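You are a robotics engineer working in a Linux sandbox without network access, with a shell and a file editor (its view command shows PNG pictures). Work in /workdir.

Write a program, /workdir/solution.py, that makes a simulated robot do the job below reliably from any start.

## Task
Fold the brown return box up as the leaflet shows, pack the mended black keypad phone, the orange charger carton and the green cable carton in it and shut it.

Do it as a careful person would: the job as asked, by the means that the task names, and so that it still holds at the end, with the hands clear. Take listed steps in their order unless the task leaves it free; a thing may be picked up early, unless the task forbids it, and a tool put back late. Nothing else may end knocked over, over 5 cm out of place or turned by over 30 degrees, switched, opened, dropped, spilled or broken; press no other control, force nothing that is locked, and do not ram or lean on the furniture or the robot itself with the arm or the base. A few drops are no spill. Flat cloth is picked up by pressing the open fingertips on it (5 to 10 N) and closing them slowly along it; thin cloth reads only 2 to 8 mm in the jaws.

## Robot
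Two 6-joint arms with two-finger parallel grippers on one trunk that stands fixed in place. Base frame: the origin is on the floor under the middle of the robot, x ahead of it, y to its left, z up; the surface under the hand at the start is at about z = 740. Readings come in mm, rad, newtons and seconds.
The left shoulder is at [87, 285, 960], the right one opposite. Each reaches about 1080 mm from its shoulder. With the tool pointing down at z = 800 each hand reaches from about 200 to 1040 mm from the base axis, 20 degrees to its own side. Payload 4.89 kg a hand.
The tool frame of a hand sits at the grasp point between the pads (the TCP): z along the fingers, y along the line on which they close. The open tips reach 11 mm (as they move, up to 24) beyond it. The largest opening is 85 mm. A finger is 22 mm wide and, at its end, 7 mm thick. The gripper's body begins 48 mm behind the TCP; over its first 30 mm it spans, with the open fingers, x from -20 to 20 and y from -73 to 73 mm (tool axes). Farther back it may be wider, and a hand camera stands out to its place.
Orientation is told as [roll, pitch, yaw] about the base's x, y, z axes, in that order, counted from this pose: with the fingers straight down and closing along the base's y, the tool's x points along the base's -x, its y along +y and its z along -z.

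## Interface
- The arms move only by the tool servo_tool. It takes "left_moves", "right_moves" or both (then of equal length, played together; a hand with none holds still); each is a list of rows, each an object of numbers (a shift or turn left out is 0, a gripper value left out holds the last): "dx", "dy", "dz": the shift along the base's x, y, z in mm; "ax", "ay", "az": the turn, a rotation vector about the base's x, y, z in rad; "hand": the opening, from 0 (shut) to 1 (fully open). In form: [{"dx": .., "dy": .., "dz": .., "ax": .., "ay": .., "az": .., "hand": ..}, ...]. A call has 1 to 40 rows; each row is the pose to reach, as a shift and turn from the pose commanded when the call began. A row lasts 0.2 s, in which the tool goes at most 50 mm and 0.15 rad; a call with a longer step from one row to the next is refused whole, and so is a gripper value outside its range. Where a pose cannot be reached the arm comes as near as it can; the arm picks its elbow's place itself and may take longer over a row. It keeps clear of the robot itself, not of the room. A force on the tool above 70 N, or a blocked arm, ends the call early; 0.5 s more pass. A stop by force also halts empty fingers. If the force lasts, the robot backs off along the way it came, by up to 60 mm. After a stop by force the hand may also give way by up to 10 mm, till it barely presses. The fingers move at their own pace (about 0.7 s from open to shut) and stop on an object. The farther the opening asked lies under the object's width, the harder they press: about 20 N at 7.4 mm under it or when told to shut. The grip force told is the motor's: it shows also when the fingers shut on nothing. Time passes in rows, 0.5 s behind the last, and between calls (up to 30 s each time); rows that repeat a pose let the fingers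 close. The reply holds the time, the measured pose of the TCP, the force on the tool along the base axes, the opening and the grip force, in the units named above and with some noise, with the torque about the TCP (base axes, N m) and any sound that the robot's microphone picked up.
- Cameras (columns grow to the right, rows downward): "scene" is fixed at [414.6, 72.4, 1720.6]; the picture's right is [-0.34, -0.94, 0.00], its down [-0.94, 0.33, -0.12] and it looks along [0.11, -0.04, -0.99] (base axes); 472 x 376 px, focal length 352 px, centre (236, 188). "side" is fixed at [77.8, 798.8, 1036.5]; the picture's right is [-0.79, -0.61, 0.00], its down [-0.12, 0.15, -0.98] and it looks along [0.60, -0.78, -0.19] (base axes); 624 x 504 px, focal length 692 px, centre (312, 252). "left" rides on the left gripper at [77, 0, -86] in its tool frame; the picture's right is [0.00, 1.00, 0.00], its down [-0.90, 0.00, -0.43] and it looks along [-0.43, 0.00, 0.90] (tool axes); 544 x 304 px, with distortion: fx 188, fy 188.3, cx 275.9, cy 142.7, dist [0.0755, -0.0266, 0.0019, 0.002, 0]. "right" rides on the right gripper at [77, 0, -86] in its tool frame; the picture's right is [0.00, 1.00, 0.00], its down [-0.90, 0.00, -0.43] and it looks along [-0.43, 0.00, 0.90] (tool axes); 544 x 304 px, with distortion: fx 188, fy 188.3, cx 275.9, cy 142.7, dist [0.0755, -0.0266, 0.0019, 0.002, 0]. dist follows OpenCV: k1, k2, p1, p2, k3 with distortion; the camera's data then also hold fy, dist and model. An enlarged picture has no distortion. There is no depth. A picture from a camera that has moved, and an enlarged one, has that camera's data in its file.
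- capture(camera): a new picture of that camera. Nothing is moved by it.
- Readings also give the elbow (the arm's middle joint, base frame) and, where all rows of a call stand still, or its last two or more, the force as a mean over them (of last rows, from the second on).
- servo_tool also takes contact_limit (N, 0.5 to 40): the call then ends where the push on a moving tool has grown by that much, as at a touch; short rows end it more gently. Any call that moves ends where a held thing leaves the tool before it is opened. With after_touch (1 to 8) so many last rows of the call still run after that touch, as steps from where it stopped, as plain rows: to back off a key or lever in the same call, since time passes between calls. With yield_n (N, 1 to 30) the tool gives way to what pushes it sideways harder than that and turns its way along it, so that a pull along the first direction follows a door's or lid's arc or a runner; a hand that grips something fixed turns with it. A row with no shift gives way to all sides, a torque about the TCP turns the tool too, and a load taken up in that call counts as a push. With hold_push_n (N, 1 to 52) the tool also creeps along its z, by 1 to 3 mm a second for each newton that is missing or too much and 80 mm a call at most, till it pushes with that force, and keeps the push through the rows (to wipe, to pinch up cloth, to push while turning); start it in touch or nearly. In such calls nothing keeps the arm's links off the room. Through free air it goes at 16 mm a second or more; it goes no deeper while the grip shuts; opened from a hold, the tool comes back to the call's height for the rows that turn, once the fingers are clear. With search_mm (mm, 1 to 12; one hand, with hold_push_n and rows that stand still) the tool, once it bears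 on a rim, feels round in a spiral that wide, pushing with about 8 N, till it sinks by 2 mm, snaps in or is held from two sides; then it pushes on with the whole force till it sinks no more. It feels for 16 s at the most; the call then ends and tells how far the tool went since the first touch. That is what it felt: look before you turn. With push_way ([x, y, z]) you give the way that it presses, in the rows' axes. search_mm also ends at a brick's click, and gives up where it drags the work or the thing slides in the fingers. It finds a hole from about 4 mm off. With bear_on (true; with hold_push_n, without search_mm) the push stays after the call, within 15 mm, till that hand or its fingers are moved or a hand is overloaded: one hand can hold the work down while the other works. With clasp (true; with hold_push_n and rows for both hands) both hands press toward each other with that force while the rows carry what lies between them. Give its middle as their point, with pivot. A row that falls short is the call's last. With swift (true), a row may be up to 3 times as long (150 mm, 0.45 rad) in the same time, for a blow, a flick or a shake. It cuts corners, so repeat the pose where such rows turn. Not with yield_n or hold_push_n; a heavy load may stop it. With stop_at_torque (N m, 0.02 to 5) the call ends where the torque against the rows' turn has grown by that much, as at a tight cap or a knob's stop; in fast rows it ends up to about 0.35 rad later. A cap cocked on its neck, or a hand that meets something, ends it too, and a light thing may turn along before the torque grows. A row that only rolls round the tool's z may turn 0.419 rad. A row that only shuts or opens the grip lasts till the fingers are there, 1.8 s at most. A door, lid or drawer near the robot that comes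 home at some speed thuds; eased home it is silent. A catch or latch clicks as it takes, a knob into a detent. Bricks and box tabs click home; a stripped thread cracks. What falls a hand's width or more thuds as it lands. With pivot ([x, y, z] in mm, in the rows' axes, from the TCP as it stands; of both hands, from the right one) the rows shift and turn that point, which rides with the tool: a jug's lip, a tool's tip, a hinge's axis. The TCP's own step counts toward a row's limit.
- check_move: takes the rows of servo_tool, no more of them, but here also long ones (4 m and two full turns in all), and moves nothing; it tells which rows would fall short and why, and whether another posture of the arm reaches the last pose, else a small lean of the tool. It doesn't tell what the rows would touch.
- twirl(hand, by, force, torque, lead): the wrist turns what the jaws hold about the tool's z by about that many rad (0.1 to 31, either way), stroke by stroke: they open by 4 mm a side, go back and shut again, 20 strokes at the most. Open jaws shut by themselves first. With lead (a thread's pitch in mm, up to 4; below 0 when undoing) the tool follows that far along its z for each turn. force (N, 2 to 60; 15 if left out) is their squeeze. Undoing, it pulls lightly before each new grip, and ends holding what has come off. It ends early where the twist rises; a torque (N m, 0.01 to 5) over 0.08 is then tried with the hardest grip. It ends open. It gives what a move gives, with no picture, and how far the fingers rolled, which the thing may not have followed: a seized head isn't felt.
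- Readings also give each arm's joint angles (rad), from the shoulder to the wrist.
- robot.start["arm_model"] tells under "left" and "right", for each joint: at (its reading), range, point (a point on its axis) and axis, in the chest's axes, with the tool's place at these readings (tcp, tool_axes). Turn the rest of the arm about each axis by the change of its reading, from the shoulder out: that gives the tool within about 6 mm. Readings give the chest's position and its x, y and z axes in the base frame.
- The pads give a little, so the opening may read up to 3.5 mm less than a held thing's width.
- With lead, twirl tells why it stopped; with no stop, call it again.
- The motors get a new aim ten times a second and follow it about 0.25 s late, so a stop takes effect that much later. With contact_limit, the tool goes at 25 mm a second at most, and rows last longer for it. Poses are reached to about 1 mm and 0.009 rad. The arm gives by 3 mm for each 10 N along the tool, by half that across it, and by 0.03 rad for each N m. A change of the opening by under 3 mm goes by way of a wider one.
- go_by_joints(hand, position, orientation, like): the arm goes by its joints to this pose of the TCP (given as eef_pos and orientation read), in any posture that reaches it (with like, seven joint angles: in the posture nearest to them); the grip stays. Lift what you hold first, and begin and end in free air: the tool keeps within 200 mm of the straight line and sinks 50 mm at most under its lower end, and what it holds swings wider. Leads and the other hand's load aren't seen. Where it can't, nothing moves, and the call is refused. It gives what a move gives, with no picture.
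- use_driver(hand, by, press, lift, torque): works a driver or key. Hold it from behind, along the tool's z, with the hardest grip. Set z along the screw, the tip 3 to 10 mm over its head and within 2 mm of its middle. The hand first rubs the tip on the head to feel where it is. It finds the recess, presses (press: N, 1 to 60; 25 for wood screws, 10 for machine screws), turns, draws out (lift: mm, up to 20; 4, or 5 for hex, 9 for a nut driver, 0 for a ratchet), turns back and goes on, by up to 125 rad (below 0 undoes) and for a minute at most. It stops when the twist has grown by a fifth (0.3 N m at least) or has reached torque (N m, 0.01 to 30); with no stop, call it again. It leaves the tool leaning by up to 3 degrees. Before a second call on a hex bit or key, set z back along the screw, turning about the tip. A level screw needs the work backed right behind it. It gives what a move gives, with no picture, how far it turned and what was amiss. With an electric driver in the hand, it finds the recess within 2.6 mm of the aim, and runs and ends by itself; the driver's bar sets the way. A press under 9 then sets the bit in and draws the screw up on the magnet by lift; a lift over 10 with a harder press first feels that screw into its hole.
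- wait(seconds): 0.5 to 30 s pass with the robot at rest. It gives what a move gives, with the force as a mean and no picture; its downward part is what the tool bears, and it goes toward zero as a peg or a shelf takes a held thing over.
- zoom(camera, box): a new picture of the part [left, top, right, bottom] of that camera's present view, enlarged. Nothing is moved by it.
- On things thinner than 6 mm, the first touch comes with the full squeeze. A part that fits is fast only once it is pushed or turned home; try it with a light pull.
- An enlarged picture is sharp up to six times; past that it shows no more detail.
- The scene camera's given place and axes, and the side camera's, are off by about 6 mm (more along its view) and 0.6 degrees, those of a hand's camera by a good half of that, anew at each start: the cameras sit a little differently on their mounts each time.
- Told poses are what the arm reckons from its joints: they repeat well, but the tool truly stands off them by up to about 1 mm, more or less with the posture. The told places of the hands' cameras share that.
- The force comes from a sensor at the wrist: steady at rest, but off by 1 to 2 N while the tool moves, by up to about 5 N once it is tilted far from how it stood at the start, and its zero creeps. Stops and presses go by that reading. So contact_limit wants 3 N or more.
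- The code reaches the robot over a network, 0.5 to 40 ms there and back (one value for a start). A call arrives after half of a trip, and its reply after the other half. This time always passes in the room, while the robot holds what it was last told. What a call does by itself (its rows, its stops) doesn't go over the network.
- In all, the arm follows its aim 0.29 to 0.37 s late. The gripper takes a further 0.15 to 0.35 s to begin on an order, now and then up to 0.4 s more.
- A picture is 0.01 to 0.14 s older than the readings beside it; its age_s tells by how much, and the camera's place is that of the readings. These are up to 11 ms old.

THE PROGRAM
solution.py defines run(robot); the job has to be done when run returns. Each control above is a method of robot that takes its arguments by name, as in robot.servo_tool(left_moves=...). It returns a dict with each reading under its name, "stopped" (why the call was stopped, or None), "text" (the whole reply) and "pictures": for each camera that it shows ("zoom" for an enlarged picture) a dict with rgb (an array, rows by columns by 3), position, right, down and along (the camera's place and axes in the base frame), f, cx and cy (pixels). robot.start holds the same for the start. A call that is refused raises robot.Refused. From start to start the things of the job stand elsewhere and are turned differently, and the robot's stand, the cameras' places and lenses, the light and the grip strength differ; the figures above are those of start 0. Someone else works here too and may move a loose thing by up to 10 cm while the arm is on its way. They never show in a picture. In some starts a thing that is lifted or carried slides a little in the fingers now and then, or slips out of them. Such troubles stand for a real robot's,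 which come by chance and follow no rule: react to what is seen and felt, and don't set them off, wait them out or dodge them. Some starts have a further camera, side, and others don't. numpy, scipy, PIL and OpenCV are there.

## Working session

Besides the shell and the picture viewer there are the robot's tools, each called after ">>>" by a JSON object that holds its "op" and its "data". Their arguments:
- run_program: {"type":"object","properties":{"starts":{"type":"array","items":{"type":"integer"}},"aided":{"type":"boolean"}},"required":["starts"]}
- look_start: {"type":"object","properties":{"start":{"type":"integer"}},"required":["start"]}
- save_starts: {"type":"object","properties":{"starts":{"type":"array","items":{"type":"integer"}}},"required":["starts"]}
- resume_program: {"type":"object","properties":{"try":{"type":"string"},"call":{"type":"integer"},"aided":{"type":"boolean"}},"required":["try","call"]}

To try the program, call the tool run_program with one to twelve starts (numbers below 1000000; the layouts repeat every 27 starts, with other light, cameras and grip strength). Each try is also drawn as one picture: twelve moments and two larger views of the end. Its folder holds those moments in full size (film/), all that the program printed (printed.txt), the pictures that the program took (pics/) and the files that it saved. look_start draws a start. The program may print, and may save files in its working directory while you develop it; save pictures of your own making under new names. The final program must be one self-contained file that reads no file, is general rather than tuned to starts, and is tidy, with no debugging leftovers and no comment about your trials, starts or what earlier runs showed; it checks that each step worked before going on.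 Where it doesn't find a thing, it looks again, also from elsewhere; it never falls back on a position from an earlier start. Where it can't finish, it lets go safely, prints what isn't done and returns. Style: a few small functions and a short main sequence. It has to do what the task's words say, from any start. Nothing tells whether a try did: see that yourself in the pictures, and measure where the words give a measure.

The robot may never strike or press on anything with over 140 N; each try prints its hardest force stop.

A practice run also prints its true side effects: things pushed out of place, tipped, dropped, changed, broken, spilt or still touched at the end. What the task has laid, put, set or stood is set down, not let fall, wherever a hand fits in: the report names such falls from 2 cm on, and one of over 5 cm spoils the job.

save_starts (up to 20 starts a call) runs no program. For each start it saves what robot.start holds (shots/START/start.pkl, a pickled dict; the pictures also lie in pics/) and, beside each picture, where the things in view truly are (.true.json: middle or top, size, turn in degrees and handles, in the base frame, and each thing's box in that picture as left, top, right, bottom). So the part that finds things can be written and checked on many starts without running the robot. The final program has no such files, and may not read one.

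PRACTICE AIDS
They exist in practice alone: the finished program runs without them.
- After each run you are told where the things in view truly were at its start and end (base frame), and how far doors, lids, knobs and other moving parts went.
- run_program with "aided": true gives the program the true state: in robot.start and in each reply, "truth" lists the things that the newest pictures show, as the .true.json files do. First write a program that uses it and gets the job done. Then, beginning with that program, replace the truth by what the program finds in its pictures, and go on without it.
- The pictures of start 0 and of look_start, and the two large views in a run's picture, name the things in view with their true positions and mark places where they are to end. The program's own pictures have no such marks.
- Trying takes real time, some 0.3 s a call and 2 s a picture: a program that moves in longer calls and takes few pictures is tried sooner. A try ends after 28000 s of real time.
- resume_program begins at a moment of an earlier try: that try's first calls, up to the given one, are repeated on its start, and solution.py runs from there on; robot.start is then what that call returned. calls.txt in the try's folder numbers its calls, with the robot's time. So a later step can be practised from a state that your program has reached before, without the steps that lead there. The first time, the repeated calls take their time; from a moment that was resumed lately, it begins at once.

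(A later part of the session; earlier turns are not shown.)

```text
truly, at the end (base frame, mm): brown return box middle [527.0, 45.0, 741.0], turned -88.0 degrees; mended black keypad phone middle [422.0, -226.0, 748.0], turned -98.0 degrees; brown return box inside top [529.0, 45.0, 743.0], turned -88.0 degrees; orange charger carton middle [609.0, -283.0, 752.0], turned 24.0 degrees; green cable carton middle [704.0, -288.0, 749.0], turned 130.0 degrees; brown return box left side middle [523.0, 142.0, 765.0], turned to 88.6 degrees (shut 90.0, open 0.0); brown return box right side middle [531.0, -56.0, 765.0], turned to 77.8 degrees (shut 90.0, open 0.0); brown return box right back ear middle [590.0, -28.0, 770.0], turned to 86.4 degrees (shut 90.0, open 0.0); brown return box right front ear middle [459.0, -33.0, 770.0], turned to 64.0 degrees (shut 90.0, open 0.0); brown return box left back ear middle [584.0, 118.0, 766.0], turned to 86.1 degrees (shut 90.0, open 0.0); brown return box left front ear middle [463.0, 111.0, 766.0], turned to 83.3 degrees (shut 90.0, open 0.0); brown return box inner wall middle [425.0, 41.0, 783.0], turned to 37.8 degrees (shut 90.0, open 0.0); brown return box front wall middle [443.0, 42.0, 748.0], turned to 15.7 degrees (shut 90.0, open 0.0); brown return box wall top middle [419.0, 41.0, 758.0], turned to 53.8 degrees (shut 90.0, open 0.0); brown return box back wall middle [612.0, 48.0, 742.0], turned to 0.0 degrees (shut 90.0, open 0.0); brown return box left lid wing middle [691.0, 161.0, 742.0], turned to 0.0 degrees (shut 90.0, open 0.0)
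truly, parts that move: brown return box left side turns from 90 (shut) to 0 (open) degrees: 0 at the start, 0 to 158.9 on the way, 88.6 at the end; brown return box left front ear turns from 90 (shut) to 0 (open) degrees: -0 at the start, -72.1 to 163.5 on the way, 83.3 at the end; brown return box front wall turns from 90 (shut) to 0 (open) degrees: -0 at the start, -0.3 to 90.7 on the way, 15.7 at the end; brown return box left back ear turns from 90 (shut) to 0 (open) degrees: 0 at the start, -72 to 170.5 on the way, 86.1 at the end; brown return box wall top turns from 90 (shut) to 0 (open) degrees: -0 at the start, -0 to 98.5 on the way, 53.8 at the end; brown return box back wall turns from 90 (shut) to 0 (open) degrees: -0 at the start, -0 to 0.4 on the way, 0 at the end; brown return box inner wall turns from 90 (shut) to 0 (open) degrees: -0 at the start, -0 to 69.2 on the way, 37.8 at the end; brown return box right back ear turns from 90 (shut) to 0 (open) degrees: 0 at the start, -72.7 to 170.7 on the way, 86.4 at the end

start 16: the program ran to its end; ended at 518 s after 304 calls; force stops 0; side effects: none; picture: runs/064_start16/film.png
truly, at the start (base frame, mm): brown return box middle [418.0, 132.0, 741.0], turned -35.0 degrees; mended black keypad phone middle [599.0, -192.0, 748.0], turned -78.0 degrees; brown return box inside top [419.0, 133.0, 743.0], turned -35.0 degrees; orange charger carton middle [352.0, -88.0, 752.0], turned -123.0 degrees; green cable carton middle [564.0, -51.0, 749.0], turned 140.0 degrees; brown return box back wall middle [466.0, 202.0, 741.0], turned to 0.0 degrees (shut 90.0, open 0.0); brown return box right back ear middle [564.0, 133.0, 741.0], turned to 0.0 degrees (shut 90.0, open 0.0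); brown return box right lid wing middle [603.0, 207.0, 741.0], turned to 0.0 degrees (shut 90.0, open 0.0); brown return box lid middle [512.0, 268.0, 741.0], turned to 0.0 degrees (shut 90.0, open 0.0); brown return box right front ear middle [466.0, -8.0, 741.0], turned to -0.0 degrees (shut 90.0, open 0.0); brown return box right side middle [516.0, 63.0, 741.0], turned to 0.0 degrees (shut 90.0, open 0.0); brown return box lid flap middle [555.0, 330.0, 741.0], turned to 0.0 degrees (shut 90.0, open 0.0); box folding leaflet middle [771.0, 80.0, 873.0], turned -93.0 degrees; brown return box left lid wing middle [424.0, 332.0, 741.0], turned to 0.0 degrees (shut 90.0, open 0.0); brown return box left back ear middle [368.0, 270.0, 741.0], turned to 0.0 degrees (shut 90.0, open 0.0); green bench cloth middle [524.0, -426.0, 765.0], its own corners [[444.0, -411.0, 755.0], [441.0, -486.0, 745.0], [488.0, -469.0, 767.0], [549.0, -316.0, 741.0]], 22% lying open
truly, at the end (base frame, mm): brown return box middle [359.0, 133.0, 741.0], turned -87.0 degrees; mended black keypad phone middle [381.0, 165.0, 751.0], turned 3.0 degrees; brown return box inside top [360.0, 133.0, 743.0], turned -87.0 degrees; orange charger carton middle [365.0, 83.0, 755.0], turned -89.0 degrees; green cable carton middle [333.0, 158.0, 752.0], turned -177.0 degrees; brown return box left lid wing middle [358.0, 224.0, 772.0], turned to 91.6 degrees (shut 90.0, open 0.0); brown return box right lid wing middle [368.0, 42.0, 772.0], turned to 92.8 degrees (shut 90.0, open 0.0); brown return box right side middle [364.0, 37.0, 765.0], turned to 90.3 degrees (shut 90.0, open 0.0); brown return box left side middle [354.0, 229.0, 765.0], turned to 90.3 degrees (shut 90.0, open 0.0); brown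 return box lid middle [366.0, 133.0, 789.0], turned to 92.4 degrees (shut 90.0, open 0.0); brown return box left back ear middle [413.0, 206.0, 765.0], turned to 89.4 degrees (shut 90.0, open 0.0); brown return box right front ear middle [304.0, 63.0, 765.0], turned to 89.6 degrees (shut 90.0, open 0.0); brown return box right back ear middle [421.0, 66.0, 765.0], turned to 89.4 degrees (shut 90.0, open 0.0); brown return box left front ear middle [297.0, 197.0, 765.0], turned to 89.6 degrees (shut 90.0, open 0.0); brown return box wall top middle [300.0, 130.0, 789.0], turned to 87.9 degrees (shut 90.0, open 0.0); brown return box lid flap middle [309.0, 130.0, 770.0], turned to 87.1 degrees (shut 90.0, open 0.0)
truly, parts that move: brown return box back wall turns from 90 (shut) to 0 (open) degrees: 0 at the start, -0.1 to 90.6 on the way, 87.3 at the end; brown return box right back ear turns from 90 (shut) to 0 (open) degrees: 0 at the start, -74.2 to 169.7 on the way, 89.4 at the end; brown return box right lid wing turns from 90 (shut) to 0 (open) degrees: 0 at the start, 0 to 162.6 on the way, 92.8 at the end; brown return box lid turns from 90 (shut) to 0 (open) degrees: 0 at the start, -0.1 to 92.4 on the way, 92.4 at the end; brown return box right front ear turns from 90 (shut) to 0 (open) degrees: -0 at the start, -74.2 to 162.5 on the way, 89.6 at the end; brown return box right side turns from 90 (shut) to 0 (open) degrees: 0 at the start, 0 to 159.5 on the way, 90.3 at the end; brown return box lid flap turns from 90 (shut) to 0 (open) degrees: 0 at the start, 0 to 121.1 on the way, 87.1 at the end; brown return box left lid wing turns from 90 (shut) to 0 (open) degrees: 0 at the start, 0 to 160.9 on the way, 91.6 at the end

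start 18: the program ran to its end; ended at 485 s after 286 calls; force stops 0; side effects: none; picture: runs/064_start18/film.png
truly, at the start (base frame, mm): brown return box middle [528.0, 149.0, 741.0], turned -81.0 degrees; mended black keypad phone middle [488.0, -155.0, 748.0], turned -39.0 degrees; brown return box inside top [529.0, 149.0, 743.0], turned -81.0 degrees; orange charger carton middle [597.0, -165.0, 752.0], turned -169.0 degrees; green cable carton middle [708.0, -123.0, 749.0], turned -70.0 degrees; green bench cloth middle [724.0, -376.0, 765.0], its own corners [[644.0, -361.0, 755.0], [642.0, -436.0, 745.0], [688.0, -418.0, 767.0], [749.0, -266.0, 741.0]], 22% lying open; brown return box left lid wing middle [677.0, 283.0, 741.0], turned to 0.0 degrees (shut 90.0, open 0.0); brown return box lid middle [691.0, 175.0, 741.0], turned to -0.0 degrees (shut 90.0, open 0.0); yellow polishing cloth middle [503.0, -372.0, 760.0], its own corners [[578.0, -321.0, 741.0], [560.0, -413.0, 743.0], [438.0, -447.0, 741.0], [525.0, -309.0, 750.0]], 24% lying open; brown return box lid flap middle [766.0, 186.0, 741.0], turned to 0.0 degrees (shut 90.0, open 0.0); brown return box left back ear middle [593.0, 281.0, 741.0], turned to 0.0 degrees (shut 90.0, open 0.0); brown return box back wall middle [612.0, 162.0, 741.0], turned to -0.0 degrees (shut 90.0, open 0.0); small white spray middle [668.0, -555.0, 798.0], turned -90.0 degrees; brown return box right lid wing middle [711.0, 67.0, 741.0], turned to 0.0 degrees (shut 90.0, open 0.0); brown return box left side middle [509.0, 268.0, 741.0], turned to 0.0 degrees (shut 90.0, open 0.0); brown return box right back ear middle [630.0, 44.0, 741.0], turned to 0.0 degrees (shut 90.0, open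 0.0)
truly, at the end (base frame, mm): brown return box middle [509.0, 184.0, 741.0], turned -88.0 degrees; mended black keypad phone middle [533.0, 214.0, 751.0], turned 2.0 degrees; brown return box inside top [510.0, 184.0, 743.0], turned -88.0 degrees; orange charger carton middle [515.0, 135.0, 755.0], turned -89.0 degrees; green cable carton middle [484.0, 210.0, 752.0], turned 2.0 degrees; brown return box right lid wing middle [516.0, 93.0, 772.0], turned to 91.7 degrees (shut 90.0, open 0.0); brown return box left lid wing middle [510.0, 276.0, 772.0], turned to 90.7 degrees (shut 90.0, open 0.0); brown return box right side middle [512.0, 88.0, 765.0], turned to 90.3 degrees (shut 90.0, open 0.0); brown return box left side middle [505.0, 281.0, 765.0], turned to 90.3 degrees (shut 90.0, open 0.0); brown return box lid middle [516.0, 185.0, 789.0], turned to 92.1 degrees (shut 90.0, open 0.0); brown return box left back ear middle [565.0, 256.0, 765.0], turned to 89.4 degrees (shut 90.0, open 0.0); brown return box right front ear middle [452.0, 115.0, 765.0], turned to 89.6 degrees (shut 90.0, open 0.0); brown return box right back ear middle [569.0, 116.0, 765.0], turned to 89.4 degrees (shut 90.0, open 0.0); brown return box left front ear middle [448.0, 250.0, 765.0], turned to 89.6 degrees (shut 90.0, open 0.0); brown return box wall top middle [450.0, 182.0, 789.0], turned to 87.4 degrees (shut 90.0, open 0.0); brown return box lid flap middle [458.0, 183.0, 771.0], turned to 87.4 degrees (shut 90.0, open 0.0)
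truly, parts that move: brown return box left lid wing turns from 90 (shut) to 0 (open) degrees: 0 at the start, 0 to 159.4 on the way, 90.7 at the end; brown return box lid turns from 90 (shut) to 0 (open) degrees: -0 at the start, -0.2 to 92.1 on the way, 92.1 at the end; brown return box lid flap turns from 90 (shut) to 0 (open) degrees: 0 at the start, 0 to 117 on the way, 87.4 at the end; brown return box left back ear turns from 90 (shut) to 0 (open) degrees: 0 at the start, -71.1 to 170.8 on the way, 89.4 at the end; brown return box back wall turns from 90 (shut) to 0 (open) degrees: -0 at the start, -0.1 to 90.5 on the way, 87.2 at the end; brown return box right lid wing turns from 90 (shut) to 0 (open) degrees: 0 at the start, 0 to 161.4 on the way, 91.7 at the end; brown return box left side turns from 90 (shut) to 0 (open) degrees: 0 at the start, 0 to 158.6 on the way, 90.3 at the end; brown return box right back ear turns from 90 (shut) to 0 (open) degrees: 0 at the start, -71.2 to 170.6 on the way, 89.4 at the end

start 21: the program ran to its end; ended at 498 s after 295 calls; force stops 0; side effects: none; picture: runs/064_start21/film.png
truly, at the start (base frame, mm): brown return box middle [599.0, -10.0, 741.0], turned -69.0 degrees; mended black keypad phone middle [586.0, -218.0, 748.0], turned 78.0 degrees; brown return box inside top [601.0, -9.0, 743.0], turned -69.0 degrees; orange charger carton middle [586.0, -330.0, 752.0], turned 15.0 degrees; green cable carton middle [687.0, -307.0, 749.0], turned -54.0 degrees; brown return box back wall middle [679.0, 21.0, 741.0], turned to -0.0 degrees (shut 90.0, open 0.0); brown return box left back ear middle [634.0, 133.0, 741.0], turned to 0.0 degrees (shut 90.0, open 0.0); brown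 return box lid middle [753.0, 51.0, 741.0], turned to -0.0 degrees (shut 90.0, open 0.0); brown return box left lid wing middle [716.0, 153.0, 741.0], turned to 0.0 degrees (shut 90.0, open 0.0); brown return box left side middle [555.0, 102.0, 741.0], turned to 0.0 degrees (shut 90.0, open 0.0); brown return box right back ear middle [722.0, -90.0, 741.0], turned to 0.0 degrees (shut 90.0, open 0.0); brown return box lid flap middle [823.0, 78.0, 741.0], turned to 0.0 degrees (shut 90.0, open 0.0); brown return box right lid wing middle [796.0, -50.0, 741.0], turned to 0.0 degrees (shut 90.0, open 0.0); brown return box front wall middle [520.0, -41.0, 741.0], turned to -0.0 degrees (shut 90.0, open 0.0); brown return box right side middle [643.0, -122.0, 741.0], turned to 0.0 degrees (shut 90.0, open 0.0); brown return box left front ear middle [474.0, 70.0, 741.0], turned to -0.0 degrees (shut 90.0, open 0.0)
truly, at the end (base frame, mm): brown return box middle [502.0, 31.0, 741.0], turned -87.0 degrees; mended black keypad phone middle [525.0, 62.0, 751.0], turned -177.0 degrees; brown return box inside top [503.0, 31.0, 743.0], turned -87.0 degrees; orange charger carton middle [506.0, -20.0, 755.0], turned 93.0 degrees; green cable carton middle [477.0, 54.0, 752.0], turned 3.0 degrees; brown return box left lid wing middle [501.0, 122.0, 771.0], turned to 91.5 degrees (shut 90.0, open 0.0); brown return box right lid wing middle [511.0, -61.0, 771.0], turned to 90.5 degrees (shut 90.0, open 0.0); brown return box left side middle [497.0, 127.0, 765.0], turned to 90.3 degrees (shut 90.0, open 0.0); brown return box right side middle [507.0, -66.0, 765.0], turned to 90.1 degrees (shut 90.0, open 0.0); brown return box lid middle [509.0, 31.0, 789.0], turned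 to 92.6 degrees (shut 90.0, open 0.0); brown return box left back ear middle [556.0, 104.0, 765.0], turned to 89.4 degrees (shut 90.0, open 0.0); brown return box right front ear middle [447.0, -39.0, 765.0], turned to 89.6 degrees (shut 90.0, open 0.0); brown return box right back ear middle [564.0, -36.0, 765.0], turned to 89.4 degrees (shut 90.0, open 0.0); brown return box left front ear middle [440.0, 95.0, 765.0], turned to 89.6 degrees (shut 90.0, open 0.0); brown return box wall top middle [443.0, 28.0, 789.0], turned to 87.5 degrees (shut 90.0, open 0.0); brown return box lid flap middle [451.0, 28.0, 769.0], turned to 86.9 degrees (shut 90.0, open 0.0)
truly, parts that move: brown return box back wall turns from 90 (shut) to 0 (open) degrees: -0 at the start, -0.2 to 90.5 on the way, 87.3 at the end; brown return box left back ear turns from 90 (shut) to 0 (open) degrees: 0 at the start, -72.8 to 169.9 on the way, 89.4 at the end; brown return box lid turns from 90 (shut) to 0 (open) degrees: -0 at the start, -0.1 to 92.6 on the way, 92.6 at the end; brown return box left lid wing turns from 90 (shut) to 0 (open) degrees: 0 at the start, 0 to 161.2 on the way, 91.5 at the end; brown return box left side turns from 90 (shut) to 0 (open) degrees: 0 at the start, 0 to 159.1 on the way, 90.3 at the end; brown return box right back ear turns from 90 (shut) to 0 (open) degrees: 0 at the start, -71.8 to 172 on the way, 89.4 at the end; brown return box lid flap turns from 90 (shut) to 0 (open) degrees: 0 at the start, 0 to 122.6 on the way, 86.9 at the end; brown return box right lid wing turns from 90 (shut) to 0 (open) degrees: 0 at the start, 0 to 159.4 on the way, 90.5 at the end

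start 22: the program ran to its end; ended at 502 s after 296 calls; force stops 0; side effects: none; picture: runs/064_start22/film.png
truly, at the start (base frame, mm): brown return box middle [443.0, 115.0, 741.0], turned -82.0 degrees; mended black keypad phone middle [595.0, -110.0, 748.0], turned 179.0 degrees; brown return box inside top [445.0, 115.0, 743.0], turned -82.0 degrees; orange charger carton middle [454.0, -89.0, 752.0], turned -91.0 degrees; green cable carton middle [708.0, -137.0, 749.0], turned -129.0 degrees; yellow polishing cloth middle [453.0, -372.0, 760.0], its own corners [[527.0, -321.0, 741.0], [510.0, -414.0, 743.0], [388.0, -448.0, 741.0], [474.0, -309.0, 750.0]], 24% lying open; brown return box left lid wing middle [595.0, 245.0, 741.0], turned to 0.0 degrees (shut 90.0, open 0.0); green bench cloth middle [674.0, -376.0, 765.0], its own corners [[594.0, -361.0, 755.0], [591.0, -436.0, 745.0], [638.0, -419.0, 767.0], [699.0, -266.0, 741.0]], 22% lying open; brown return box right side middle [459.0, -4.0, 741.0], turned to 0.0 degrees (shut 90.0, open 0.0); brown return box left back ear middle [511.0, 245.0, 741.0], turned to 0.0 degrees (shut 90.0, open 0.0); brown return box right back ear middle [543.0, 7.0, 741.0], turned to 0.0 degrees (shut 90.0, open 0.0); brown return box lid flap middle [682.0, 147.0, 741.0], turned to 0.0 degrees (shut 90.0, open 0.0); brown return box lid middle [607.0, 137.0, 741.0], turned to -0.0 degrees (shut 90.0, open 0.0); brown return box right front ear middle [373.0, -16.0, 741.0], turned to -0.0 degrees (shut 90.0, open 0.0); brown return box right lid wing middle [624.0, 29.0, 741.0], turned to 0.0 degrees (shut 90.0, open 0.0); brown return box back wall middle [528.0, 126.0, 741.0], turned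 to -0.0 degrees (shut 90.0, open 0.0)
truly, at the end (base frame, mm): brown return box middle [455.0, 184.0, 741.0], turned -88.0 degrees; mended black keypad phone middle [479.0, 213.0, 751.0], turned 2.0 degrees; brown return box inside top [457.0, 185.0, 743.0], turned -88.0 degrees; orange charger carton middle [458.0, 133.0, 755.0], turned -87.0 degrees; green cable carton middle [431.0, 208.0, 752.0], turned -178.0 degrees; brown return box left lid wing middle [456.0, 276.0, 772.0], turned to 91.6 degrees (shut 90.0, open 0.0); brown return box right lid wing middle [463.0, 93.0, 772.0], turned to 91.3 degrees (shut 90.0, open 0.0); brown return box left side middle [452.0, 281.0, 765.0], turned to 90.4 degrees (shut 90.0, open 0.0); brown return box right side middle [459.0, 88.0, 765.0], turned to 90.4 degrees (shut 90.0, open 0.0); brown return box lid middle [463.0, 185.0, 789.0], turned to 92.2 degrees (shut 90.0, open 0.0); brown return box left back ear middle [511.0, 256.0, 765.0], turned to 89.4 degrees (shut 90.0, open 0.0); brown return box right front ear middle [399.0, 115.0, 765.0], turned to 89.6 degrees (shut 90.0, open 0.0); brown return box right back ear middle [516.0, 117.0, 765.0], turned to 89.4 degrees (shut 90.0, open 0.0); brown return box left front ear middle [395.0, 249.0, 765.0], turned to 89.6 degrees (shut 90.0, open 0.0); brown return box wall top middle [397.0, 182.0, 789.0], turned to 87.5 degrees (shut 90.0, open 0.0); brown return box lid flap middle [405.0, 183.0, 770.0], turned to 87.3 degrees (shut 90.0, open 0.0)
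truly, parts that move: brown return box left lid wing turns from 90 (shut) to 0 (open) degrees: 0 at the start, 0 to 161.4 on the way, 91.6 at the end; brown return box right side turns from 90 (shut) to 0 (open) degrees: 0 at the start, 0 to 158.6 on the way, 90.4 at the end; brown return box left back ear turns from 90 (shut) to 0 (open) degrees: 0 at the start, -72 to 169.9 on the way, 89.4 at the end; brown return box right back ear turns from 90 (shut) to 0 (open) degrees: 0 at the start, -71.3 to 171.3 on the way, 89.4 at the end; brown return box lid flap turns from 90 (shut) to 0 (open) degrees: 0 at the start, 0 to 119.2 on the way, 87.3 at the end; brown return box lid turns from 90 (shut) to 0 (open) degrees: -0 at the start, -0.2 to 92.2 on the way, 92.2 at the end; brown return box right front ear turns from 90 (shut) to 0 (open) degrees: -0 at the start, -71.4 to 164.4 on the way, 89.6 at the end; brown return box right lid wing turns from 90 (shut) to 0 (open) degrees: 0 at the start, 0 to 160.7 on the way, 91.3 at the end

start 25: the program ran to its end; ended at 528 s after 306 calls; force stops 0; side effects: none; picture: runs/064_start25/film.png
truly, at the start (base frame, mm): brown return box middle [484.0, 116.0, 741.0], turned -27.0 degrees; mended black keypad phone middle [332.0, -65.0, 748.0], turned 16.0 degrees; brown return box inside top [484.0, 117.0, 743.0], turned -27.0 degrees; orange charger carton middle [630.0, -115.0, 752.0], turned 162.0 degrees; green cable carton middle [653.0, -10.0, 749.0], turned -53.0 degrees; green bench cloth middle [574.0, -376.0, 765.0], its own corners [[494.0, -361.0, 755.0], [491.0, -436.0, 745.0], [538.0, -419.0, 767.0], [599.0, -266.0, 741.0]], 22% lying open; brown return box lid flap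 middle [595.0, 329.0, 741.0], turned to 0.0 degrees (shut 90.0, open 0.0); brown return box right lid wing middle [658.0, 214.0, 741.0], turned to 0.0 degrees (shut 90.0, open 0.0); brown return box lid middle [560.0, 262.0, 741.0], turned to 0.0 degrees (shut 90.0, open 0.0); brown return box back wall middle [523.0, 191.0, 741.0], turned to -0.0 degrees (shut 90.0, open 0.0); brown return box right back ear middle [629.0, 136.0, 741.0], turned to 0.0 degrees (shut 90.0, open 0.0); brown return box left lid wing middle [464.0, 315.0, 741.0], turned to 0.0 degrees (shut 90.0, open 0.0); small white spray middle [518.0, -555.0, 798.0], turned -90.0 degrees; brown return box left back ear middle [416.0, 246.0, 741.0], turned to 0.0 degrees (shut 90.0, open 0.0); box folding leaflet middle [846.0, 61.0, 873.0], turned -91.0 degrees; brown return box right side middle [590.0, 60.0, 741.0], turned to 0.0 degrees (shut 90.0, open 0.0)
truly, at the end (base frame, mm): brown return box middle [428.0, 185.0, 741.0], turned -88.0 degrees; mended black keypad phone middle [452.0, 215.0, 751.0], turned -179.0 degrees; brown return box inside top [430.0, 185.0, 743.0], turned -88.0 degrees; orange charger carton middle [433.0, 134.0, 755.0], turned 93.0 degrees; green cable carton middle [403.0, 208.0, 752.0], turned 2.0 degrees; brown return box left lid wing middle [429.0, 276.0, 772.0], turned to 91.6 degrees (shut 90.0, open 0.0); brown return box right lid wing middle [435.0, 93.0, 772.0], turned to 90.3 degrees (shut 90.0, open 0.0); brown return box left side middle [425.0, 281.0, 765.0], turned to 90.4 degrees (shut 90.0, open 0.0); brown return box right side middle [431.0, 89.0, 765.0], turned to 90.3 degrees (shut 90.0, open 0.0); brown return box lid middle [435.0, 185.0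, 789.0], turned to 91.9 degrees (shut 90.0, open 0.0); brown return box left back ear middle [484.0, 257.0, 765.0], turned to 89.4 degrees (shut 90.0, open 0.0); brown return box right front ear middle [372.0, 116.0, 765.0], turned to 89.6 degrees (shut 90.0, open 0.0); brown return box right back ear middle [489.0, 117.0, 765.0], turned to 89.4 degrees (shut 90.0, open 0.0); brown return box left front ear middle [367.0, 250.0, 765.0], turned to 89.6 degrees (shut 90.0, open 0.0); brown return box wall top middle [369.0, 183.0, 789.0], turned to 86.4 degrees (shut 90.0, open 0.0); brown return box lid flap middle [378.0, 183.0, 771.0], turned to 87.6 degrees (shut 90.0, open 0.0)
truly, parts that move: brown return box lid flap turns from 90 (shut) to 0 (open) degrees: 0 at the start, 0 to 118.8 on the way, 87.6 at the end; brown return box right lid wing turns from 90 (shut) to 0 (open) degrees: 0 at the start, 0 to 158.7 on the way, 90.3 at the end; brown return box lid turns from 90 (shut) to 0 (open) degrees: 0 at the start, -0.2 to 91.9 on the way, 91.9 at the end; brown return box back wall turns from 90 (shut) to 0 (open) degrees: -0 at the start, -0.1 to 90.5 on the way, 87.2 at the end; brown return box right back ear turns from 90 (shut) to 0 (open) degrees: 0 at the start, -68.7 to 172 on the way, 89.4 at the end; brown return box left lid wing turns from 90 (shut) to 0 (open) degrees: 0 at the start, 0 to 160.8 on the way, 91.6 at the end; brown return box left back ear turns from 90 (shut) to 0 (open) degrees: 0 at the start, -74.4 to 169.8 on the way, 89.4 at the end; brown return box right side turns from 90 (shut) to 0 (open) degrees: 0 at the start, -0.1 to 157.8 on the way, 90.3 at the end

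start 26: the program ran to its end; ended at 498 s after 294 calls; force stops 0; side effects: none; picture: runs/064_start26/film.png
truly, at the start (base frame, mm): brown return box middle [511.0, 10.0, 741.0], turned -37.0 degrees; mended black keypad phone middle [356.0, -176.0, 748.0], turned -30.0 degrees; brown return box inside top [512.0, 11.0, 743.0], turned -37.0 degrees; orange charger carton middle [649.0, -172.0, 752.0], turned -24.0 degrees; green cable carton middle [483.0, -242.0, 749.0], turned 176.0 degrees; brown return box lid middle [611.0, 142.0, 741.0], turned to -0.0 degrees (shut 90.0, open 0.0); brown return box lid flap middle [656.0, 202.0, 741.0], turned to 0.0 degrees (shut 90.0, open 0.0); brown return box right lid wing middle [700.0, 78.0, 741.0], turned to 0.0 degrees (shut 90.0, open 0.0); brown return box back wall middle [563.0, 78.0, 741.0], turned to -0.0 degrees (shut 90.0, open 0.0); brown return box right back ear middle [658.0, 5.0, 741.0], turned to 0.0 degrees (shut 90.0, open 0.0); brown return box left lid wing middle [525.0, 210.0, 741.0], turned to 0.0 degrees (shut 90.0, open 0.0); box folding leaflet middle [872.0, -29.0, 873.0], turned -96.0 degrees; green bench cloth middle [624.0, -476.0, 765.0], its own corners [[544.0, -461.0, 755.0], [542.0, -536.0, 745.0], [588.0, -518.0, 767.0], [649.0, -366.0, 741.0]], 22% lying open; brown return box left back ear middle [466.0, 149.0, 741.0], turned to 0.0 degrees (shut 90.0, open 0.0); brown return box right side middle [607.0, -63.0, 741.0], turned to 0.0 degrees (shut 90.0, open 0.0); small white spray middle [568.0, -655.0, 798.0], turned -90.0 degrees
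truly, at the end (base frame, mm): brown return box middle [429.0, 83.0, 741.0], turned -89.0 degrees; mended black keypad phone middle [454.0, 112.0, 751.0], turned 1.0 degrees; brown return box inside top [431.0, 83.0, 743.0], turned -89.0 degrees; orange charger carton middle [431.0, 31.0, 755.0], turned -89.0 degrees; green cable carton middle [405.0, 108.0, 752.0], turned -179.0 degrees; brown return box left lid wing middle [431.0, 174.0, 772.0], turned to 91.9 degrees (shut 90.0, open 0.0); brown return box right lid wing middle [435.0, -8.0, 772.0], turned to 92.0 degrees (shut 90.0, open 0.0); brown return box left side middle [427.0, 179.0, 765.0], turned to 90.3 degrees (shut 90.0, open 0.0); brown return box right side middle [431.0, -13.0, 765.0], turned to 90.4 degrees (shut 90.0, open 0.0); brown return box lid middle [436.0, 83.0, 789.0], turned to 92.2 degrees (shut 90.0, open 0.0); brown return box left back ear middle [486.0, 154.0, 765.0], turned to 89.4 degrees (shut 90.0, open 0.0); brown return box right front ear middle [372.0, 14.0, 765.0], turned to 89.6 degrees (shut 90.0, open 0.0); brown return box right back ear middle [489.0, 15.0, 765.0], turned to 89.4 degrees (shut 90.0, open 0.0); brown return box left front ear middle [369.0, 149.0, 765.0], turned to 89.6 degrees (shut 90.0, open 0.0); brown return box wall top middle [370.0, 81.0, 789.0], turned to 88.4 degrees (shut 90.0, open 0.0); brown return box lid flap middle [379.0, 82.0, 770.0], turned to 87.3 degrees (shut 90.0, open 0.0)
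truly, parts that move: brown return box lid turns from 90 (shut) to 0 (open) degrees: -0 at the start, -0.2 to 92.2 on the way, 92.2 at the end; brown return box lid flap turns from 90 (shut) to 0 (open) degrees: 0 at the start, 0 to 119.1 on the way, 87.3 at the end; brown return box right lid wing turns from 90 (shut) to 0 (open) degrees: 0 at the start, 0 to 161.6 on the way, 92 at the end; brown return box back wall turns from 90 (shut) to 0 (open) degrees: -0 at the start, -0.2 to 90.5 on the way, 87.3 at the end; brown return box right back ear turns from 90 (shut) to 0 (open) degrees: 0 at the start, -72.5 to 171.8 on the way, 89.4 at the end; brown return box left lid wing turns from 90 (shut) to 0 (open) degrees: 0 at the start, 0 to 161.5 on the way, 91.9 at the end; brown return box left back ear turns from 90 (shut) to 0 (open) degrees: 0 at the start, -74.2 to 168.8 on the way, 89.4 at the end; brown return box right side turns from 90 (shut) to 0 (open) degrees: 0 at the start, -0.1 to 159 on the way, 90.4 at the end

start 3: the program ran to its end; ended at 542 s after 333 calls; force stops 0; side effects: none; picture: runs/064_start3/film.png
truly, at the start (base frame, mm): brown return box middle [645.0, 106.0, 741.0], turned 85.0 degrees; mended black keypad phone middle [521.0, -132.0, 748.0], turned 93.0 degrees; brown return box inside top [643.0, 106.0, 743.0], turned 85.0 degrees; orange charger carton middle [641.0, -160.0, 752.0], turned 128.0 degrees; green cable carton middle [779.0, -156.0, 749.0], turned -4.0 degrees; green bench cloth middle [674.0, -426.0, 765.0], its own corners [[594.0, -411.0, 755.0], [592.0, -486.0, 745.0], [638.0, -468.0, 767.0], [699.0, -316.0, 741.0]], 22% lying open; brown return box right back ear middle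 [570.0, 233.0, 741.0], turned to 0.0 degrees (shut 90.0, open 0.0); brown return box right side middle [655.0, 226.0, 741.0], turned to 0.0 degrees (shut 90.0, open 0.0); yellow polishing cloth middle [453.0, -422.0, 760.0], its own corners [[528.0, -371.0, 741.0], [510.0, -463.0, 743.0], [388.0, -497.0, 741.0], [475.0, -359.0, 750.0]], 24% lying open; brown return box right lid wing middle [487.0, 229.0, 741.0], turned to 0.0 degrees (shut 90.0, open 0.0); brown return box right front ear middle [742.0, 219.0, 741.0], turned to -0.0 degrees (shut 90.0, open 0.0); brown return box back wall middle [560.0, 113.0, 741.0], turned to -0.0 degrees (shut 90.0, open 0.0); small white spray middle [618.0, -605.0, 798.0], turned -90.0 degrees; brown return box lid middle [480.0, 120.0, 741.0], turned to -0.0 degrees (shut 90.0, open 0.0); brown return box front wall middle [730.0, 99.0, 741.0], turned to -0.0 degrees (shut 90.0, open 0.0); brown return box wall top middle [757.0, 97.0, 741.0], turned to -0.0 degrees (shut 90.0, open 0.0)
truly, at the end (base frame, mm): brown return box middle [456.0, 136.0, 741.0], turned -88.0 degrees; mended black keypad phone middle [479.0, 167.0, 751.0], turned -179.0 degrees; brown return box inside top [457.0, 136.0, 743.0], turned -88.0 degrees; orange charger carton middle [460.0, 86.0, 755.0], turned 92.0 degrees; green cable carton middle [432.0, 159.0, 752.0], turned 2.0 degrees; brown return box left lid wing middle [457.0, 228.0, 771.0], turned to 91.9 degrees (shut 90.0, open 0.0); brown return box right lid wing middle [463.0, 45.0, 771.0], turned to 91.4 degrees (shut 90.0, open 0.0); brown return box left side middle [452.0, 232.0, 765.0], turned to 90.4 degrees (shut 90.0, open 0.0); brown return box right side middle [459.0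, 40.0, 765.0], turned to 90.3 degrees (shut 90.0, open 0.0); brown return box lid middle [463.0, 136.0, 788.0], turned to 93.0 degrees (shut 90.0, open 0.0); brown return box left back ear middle [511.0, 208.0, 765.0], turned to 89.4 degrees (shut 90.0, open 0.0); brown return box right front ear middle [400.0, 67.0, 765.0], turned to 89.6 degrees (shut 90.0, open 0.0); brown return box right back ear middle [517.0, 69.0, 765.0], turned to 89.4 degrees (shut 90.0, open 0.0); brown return box left front ear middle [395.0, 201.0, 765.0], turned to 89.6 degrees (shut 90.0, open 0.0); brown return box wall top middle [397.0, 134.0, 789.0], turned to 88.4 degrees (shut 90.0, open 0.0); brown return box lid flap middle [405.0, 134.0, 769.0], turned to 86.6 degrees (shut 90.0, open 0.0)
truly, parts that move: brown return box right back ear turns from 90 (shut) to 0 (open) degrees: 0 at the start, -71 to 172 on the way, 89.4 at the end; brown return box right side turns from 90 (shut) to 0 (open) degrees: 0 at the start, -0.1 to 158.5 on the way, 90.3 at the end; brown return box right lid wing turns from 90 (shut) to 0 (open) degrees: 0 at the start, 0 to 161 on the way, 91.4 at the end; brown return box right front ear turns from 90 (shut) to 0 (open) degrees: -0 at the start, -71 to 165.8 on the way, 89.6 at the end; brown return box back wall turns from 90 (shut) to 0 (open) degrees: -0 at the start, -0.2 to 90.5 on the way, 87.3 at the end; brown return box lid turns from 90 (shut) to 0 (open) degrees: -0 at the start, -0.2 to 93 on the way, 93 at the end; brown return box front wall turns from 90 (shut) to 0 (open) degrees: -0 at the start, -0 to 90.6 on the way, 89.4 at the end; brown return box wall top turns from 90 (shut) to 0 (open) degrees: -0 at the start, -0 to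 98.4 on the way, 88.4 at the end

start 8: the program ran to its end; ended at 493 s after 306 calls; force stops 0; side effects: none; picture: runs/064_start8/film.png
truly, at the start (base frame, mm): brown return box middle [627.0, 10.0, 741.0], turned -156.0 degrees; mended black keypad phone middle [471.0, -195.0, 748.0], turned -172.0 degrees; brown return box inside top [627.0, 9.0, 743.0], turned -156.0 degrees; orange charger carton middle [565.0, -313.0, 752.0], turned -147.0 degrees; green cable carton middle [684.0, -317.0, 749.0], turned 14.0 degrees; brown return box front wall middle [592.0, 89.0, 741.0], turned to -0.0 degrees (shut 90.0, open 0.0); brown return box wall top middle [582.0, 113.0, 741.0], turned to -0.0 degrees (shut 90.0, open 0.0); brown return box inner wall middle [571.0, 137.0, 741.0], turned to -0.0 degrees (shut 90.0, open 0.0); brown return box left front ear middle [701.0, 139.0, 741.0], turned to -0.0 degrees (shut 90.0, open 0.0); brown return box right front ear middle [482.0, 42.0, 741.0], turned to -0.0 degrees (shut 90.0, open 0.0); brown return box left side middle [737.0, 59.0, 741.0], turned to 0.0 degrees (shut 90.0, open 0.0); yellow polishing cloth middle [503.0, -522.0, 760.0], its own corners [[578.0, -471.0, 741.0], [560.0, -563.0, 743.0], [438.0, -597.0, 741.0], [525.0, -459.0, 750.0]], 24% lying open; brown return box right side middle [516.0, -38.0, 741.0], turned to 0.0 degrees (shut 90.0, open 0.0); brown return box back wall middle [661.0, -68.0, 741.0], turned to -0.0 degrees (shut 90.0, open 0.0); brown return box left back ear middle [770.0, -19.0, 741.0], turned to 0.0 degrees (shut 90.0, open 0.0); brown return box right lid wing middle [594.0, -187.0, 741.0], turned to 0.0 degrees (shut 90.0, open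 0.0)
truly, at the end (base frame, mm): brown return box middle [478.0, 34.0, 741.0], turned -87.0 degrees; mended black keypad phone middle [500.0, 68.0, 751.0], turned 3.0 degrees; brown return box inside top [479.0, 34.0, 743.0], turned -87.0 degrees; orange charger carton middle [483.0, -16.0, 755.0], turned -88.0 degrees; green cable carton middle [452.0, 58.0, 752.0], turned 4.0 degrees; brown return box left lid wing middle [477.0, 126.0, 772.0], turned to 91.3 degrees (shut 90.0, open 0.0); brown return box right lid wing middle [487.0, -57.0, 772.0], turned to 91.1 degrees (shut 90.0, open 0.0); brown return box left side middle [472.0, 130.0, 765.0], turned to 90.4 degrees (shut 90.0, open 0.0); brown return box right side middle [483.0, -62.0, 765.0], turned to 90.4 degrees (shut 90.0, open 0.0); brown return box lid middle [485.0, 34.0, 789.0], turned to 92.4 degrees (shut 90.0, open 0.0); brown return box left back ear middle [532.0, 107.0, 765.0], turned to 89.4 degrees (shut 90.0, open 0.0); brown return box right front ear middle [423.0, -36.0, 765.0], turned to 89.6 degrees (shut 90.0, open 0.0); brown return box right back ear middle [540.0, -33.0, 765.0], turned to 89.4 degrees (shut 90.0, open 0.0); brown return box left front ear middle [416.0, 98.0, 765.0], turned to 89.6 degrees (shut 90.0, open 0.0); brown return box wall top middle [419.0, 31.0, 789.0], turned to 88.1 degrees (shut 90.0, open 0.0); brown return box lid flap middle [427.0, 31.0, 770.0], turned to 87.1 degrees (shut 90.0, open 0.0)
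truly, parts that move: brown return box front wall turns from 90 (shut) to 0 (open) degrees: -0 at the start, -0 to 90.6 on the way, 89.4 at the end; brown return box wall top turns from 90 (shut) to 0 (open) degrees: -0 at the start, -0 to 98.5 on the way, 88.1 at the end; brown return box inner wall turns from 90 (shut) to 0 (open) degrees: -0 at the start, -0 to 108.4 on the way, 91 at the end; brown return box left front ear turns from 90 (shut) to 0 (open) degrees: -0 at the start, -71.5 to 163.1 on the way, 89.6 at the end; brown return box right front ear turns from 90 (shut) to 0 (open) degrees: -0 at the start, -72.8 to 164.4 on the way, 89.6 at the end; brown return box left side turns from 90 (shut) to 0 (open) degrees: 0 at the start, -0.1 to 158.7 on the way, 90.4 at the end; brown return box right side turns from 90 (shut) to 0 (open) degrees: 0 at the start, 0 to 159.1 on the way, 90.4 at the end; brown return box back wall turns from 90 (shut) to 0 (open) degrees: -0 at the start, -0.1 to 90.6 on the way, 87.3 at the end

start 9: the program ran to its end; ended at 482 s after 283 calls; force stops 0; side effects: none; picture: runs/064_start9/film.png
truly, at the start (base frame, mm): brown return box middle [362.0, 128.0, 741.0], turned -88.0 degrees; mended black keypad phone middle [484.0, -225.0, 748.0], turned 99.0 degrees; brown return box inside top [364.0, 128.0, 743.0], turned -88.0 degrees; orange charger carton middle [487.0, -133.0, 752.0], turned -128.0 degrees; green cable carton middle [303.0, -111.0, 749.0], turned -8.0 degrees; brown return box lid middle [527.0, 133.0, 741.0], turned to -0.0 degrees (shut 90.0, open 0.0); brown return box lid flap middle [603.0, 135.0, 741.0], turned to 0.0 degrees (shut 90.0, open 0.0); brown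 return box back wall middle [447.0, 130.0, 741.0], turned to -0.0 degrees (shut 90.0, open 0.0); brown return box left lid wing middle [526.0, 242.0, 741.0], turned to 0.0 degrees (shut 90.0, open 0.0); brown return box right lid wing middle [533.0, 24.0, 741.0], turned to 0.0 degrees (shut 90.0, open 0.0); box folding leaflet middle [791.0, 12.0, 873.0], turned -88.0 degrees; brown return box left back ear middle [443.0, 250.0, 741.0], turned to 0.0 degrees (shut 90.0, open 0.0); green bench cloth middle [524.0, -426.0, 765.0], its own corners [[444.0, -411.0, 755.0], [441.0, -486.0, 745.0], [488.0, -469.0, 767.0], [549.0, -316.0, 741.0]], 22% lying open; brown return box right back ear middle [450.0, 10.0, 741.0], turned to 0.0 degrees (shut 90.0, open 0.0); brown return box left side middle [358.0, 248.0, 741.0], turned to 0.0 degrees (shut 90.0, open 0.0); brown return box right side middle [366.0, 7.0, 741.0], turned to 0.0 degrees (shut 90.0, open 0.0)
truly, at the end (base frame, mm): brown return box middle [376.0, 133.0, 741.0], turned -88.0 degrees; mended black keypad phone middle [401.0, 163.0, 751.0], turned -178.0 degrees; brown return box inside top [377.0, 133.0, 743.0], turned -88.0 degrees; orange charger carton middle [383.0, 83.0, 755.0], turned -88.0 degrees; green cable carton middle [352.0, 157.0, 752.0], turned 2.0 degrees; brown return box right lid wing middle [384.0, 42.0, 772.0], turned to 91.9 degrees (shut 90.0, open 0.0); brown return box left lid wing middle [376.0, 225.0, 772.0], turned to 91.1 degrees (shut 90.0, open 0.0); brown return box right side middle [380.0, 37.0, 765.0], turned to 90.3 degrees (shut 90.0, open 0.0); brown return box left side middle [372.0, 230.0, 765.0], turned to 90.4 degrees (shut 90.0, open 0.0); brown return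 box lid middle [383.0, 134.0, 789.0], turned to 92.2 degrees (shut 90.0, open 0.0); brown return box left back ear middle [431.0, 205.0, 765.0], turned to 89.4 degrees (shut 90.0, open 0.0); brown return box right front ear middle [320.0, 64.0, 765.0], turned to 89.6 degrees (shut 90.0, open 0.0); brown return box right back ear middle [437.0, 66.0, 765.0], turned to 89.4 degrees (shut 90.0, open 0.0); brown return box left front ear middle [315.0, 198.0, 765.0], turned to 89.6 degrees (shut 90.0, open 0.0); brown return box wall top middle [317.0, 131.0, 789.0], turned to 88.0 degrees (shut 90.0, open 0.0); brown return box lid flap middle [326.0, 131.0, 770.0], turned to 87.3 degrees (shut 90.0, open 0.0)
truly, parts that move: brown return box lid turns from 90 (shut) to 0 (open) degrees: -0 at the start, -0.2 to 92.2 on the way, 92.2 at the end; brown return box lid flap turns from 90 (shut) to 0 (open) degrees: 0 at the start, 0 to 118.4 on the way, 87.3 at the end; brown return box back wall turns from 90 (shut) to 0 (open) degrees: -0 at the start, -0.1 to 90.5 on the way, 87.3 at the end; brown return box left lid wing turns from 90 (shut) to 0 (open) degrees: 0 at the start, 0 to 160.1 on the way, 91.1 at the end; brown return box right lid wing turns from 90 (shut) to 0 (open) degrees: 0 at the start, 0 to 161.5 on the way, 91.9 at the end; brown return box left back ear turns from 90 (shut) to 0 (open) degrees: 0 at the start, -73.2 to 171.9 on the way, 89.4 at the end; brown return box right back ear turns from 90 (shut) to 0 (open) degrees: 0 at the start, -73.1 to 171 on the way, 89.4 at the end; brown return box left side turns from 90 (shut) to 0 (open) degrees: 0 at the start, 0 to 159.2 on the way, 90.4 at the end
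```

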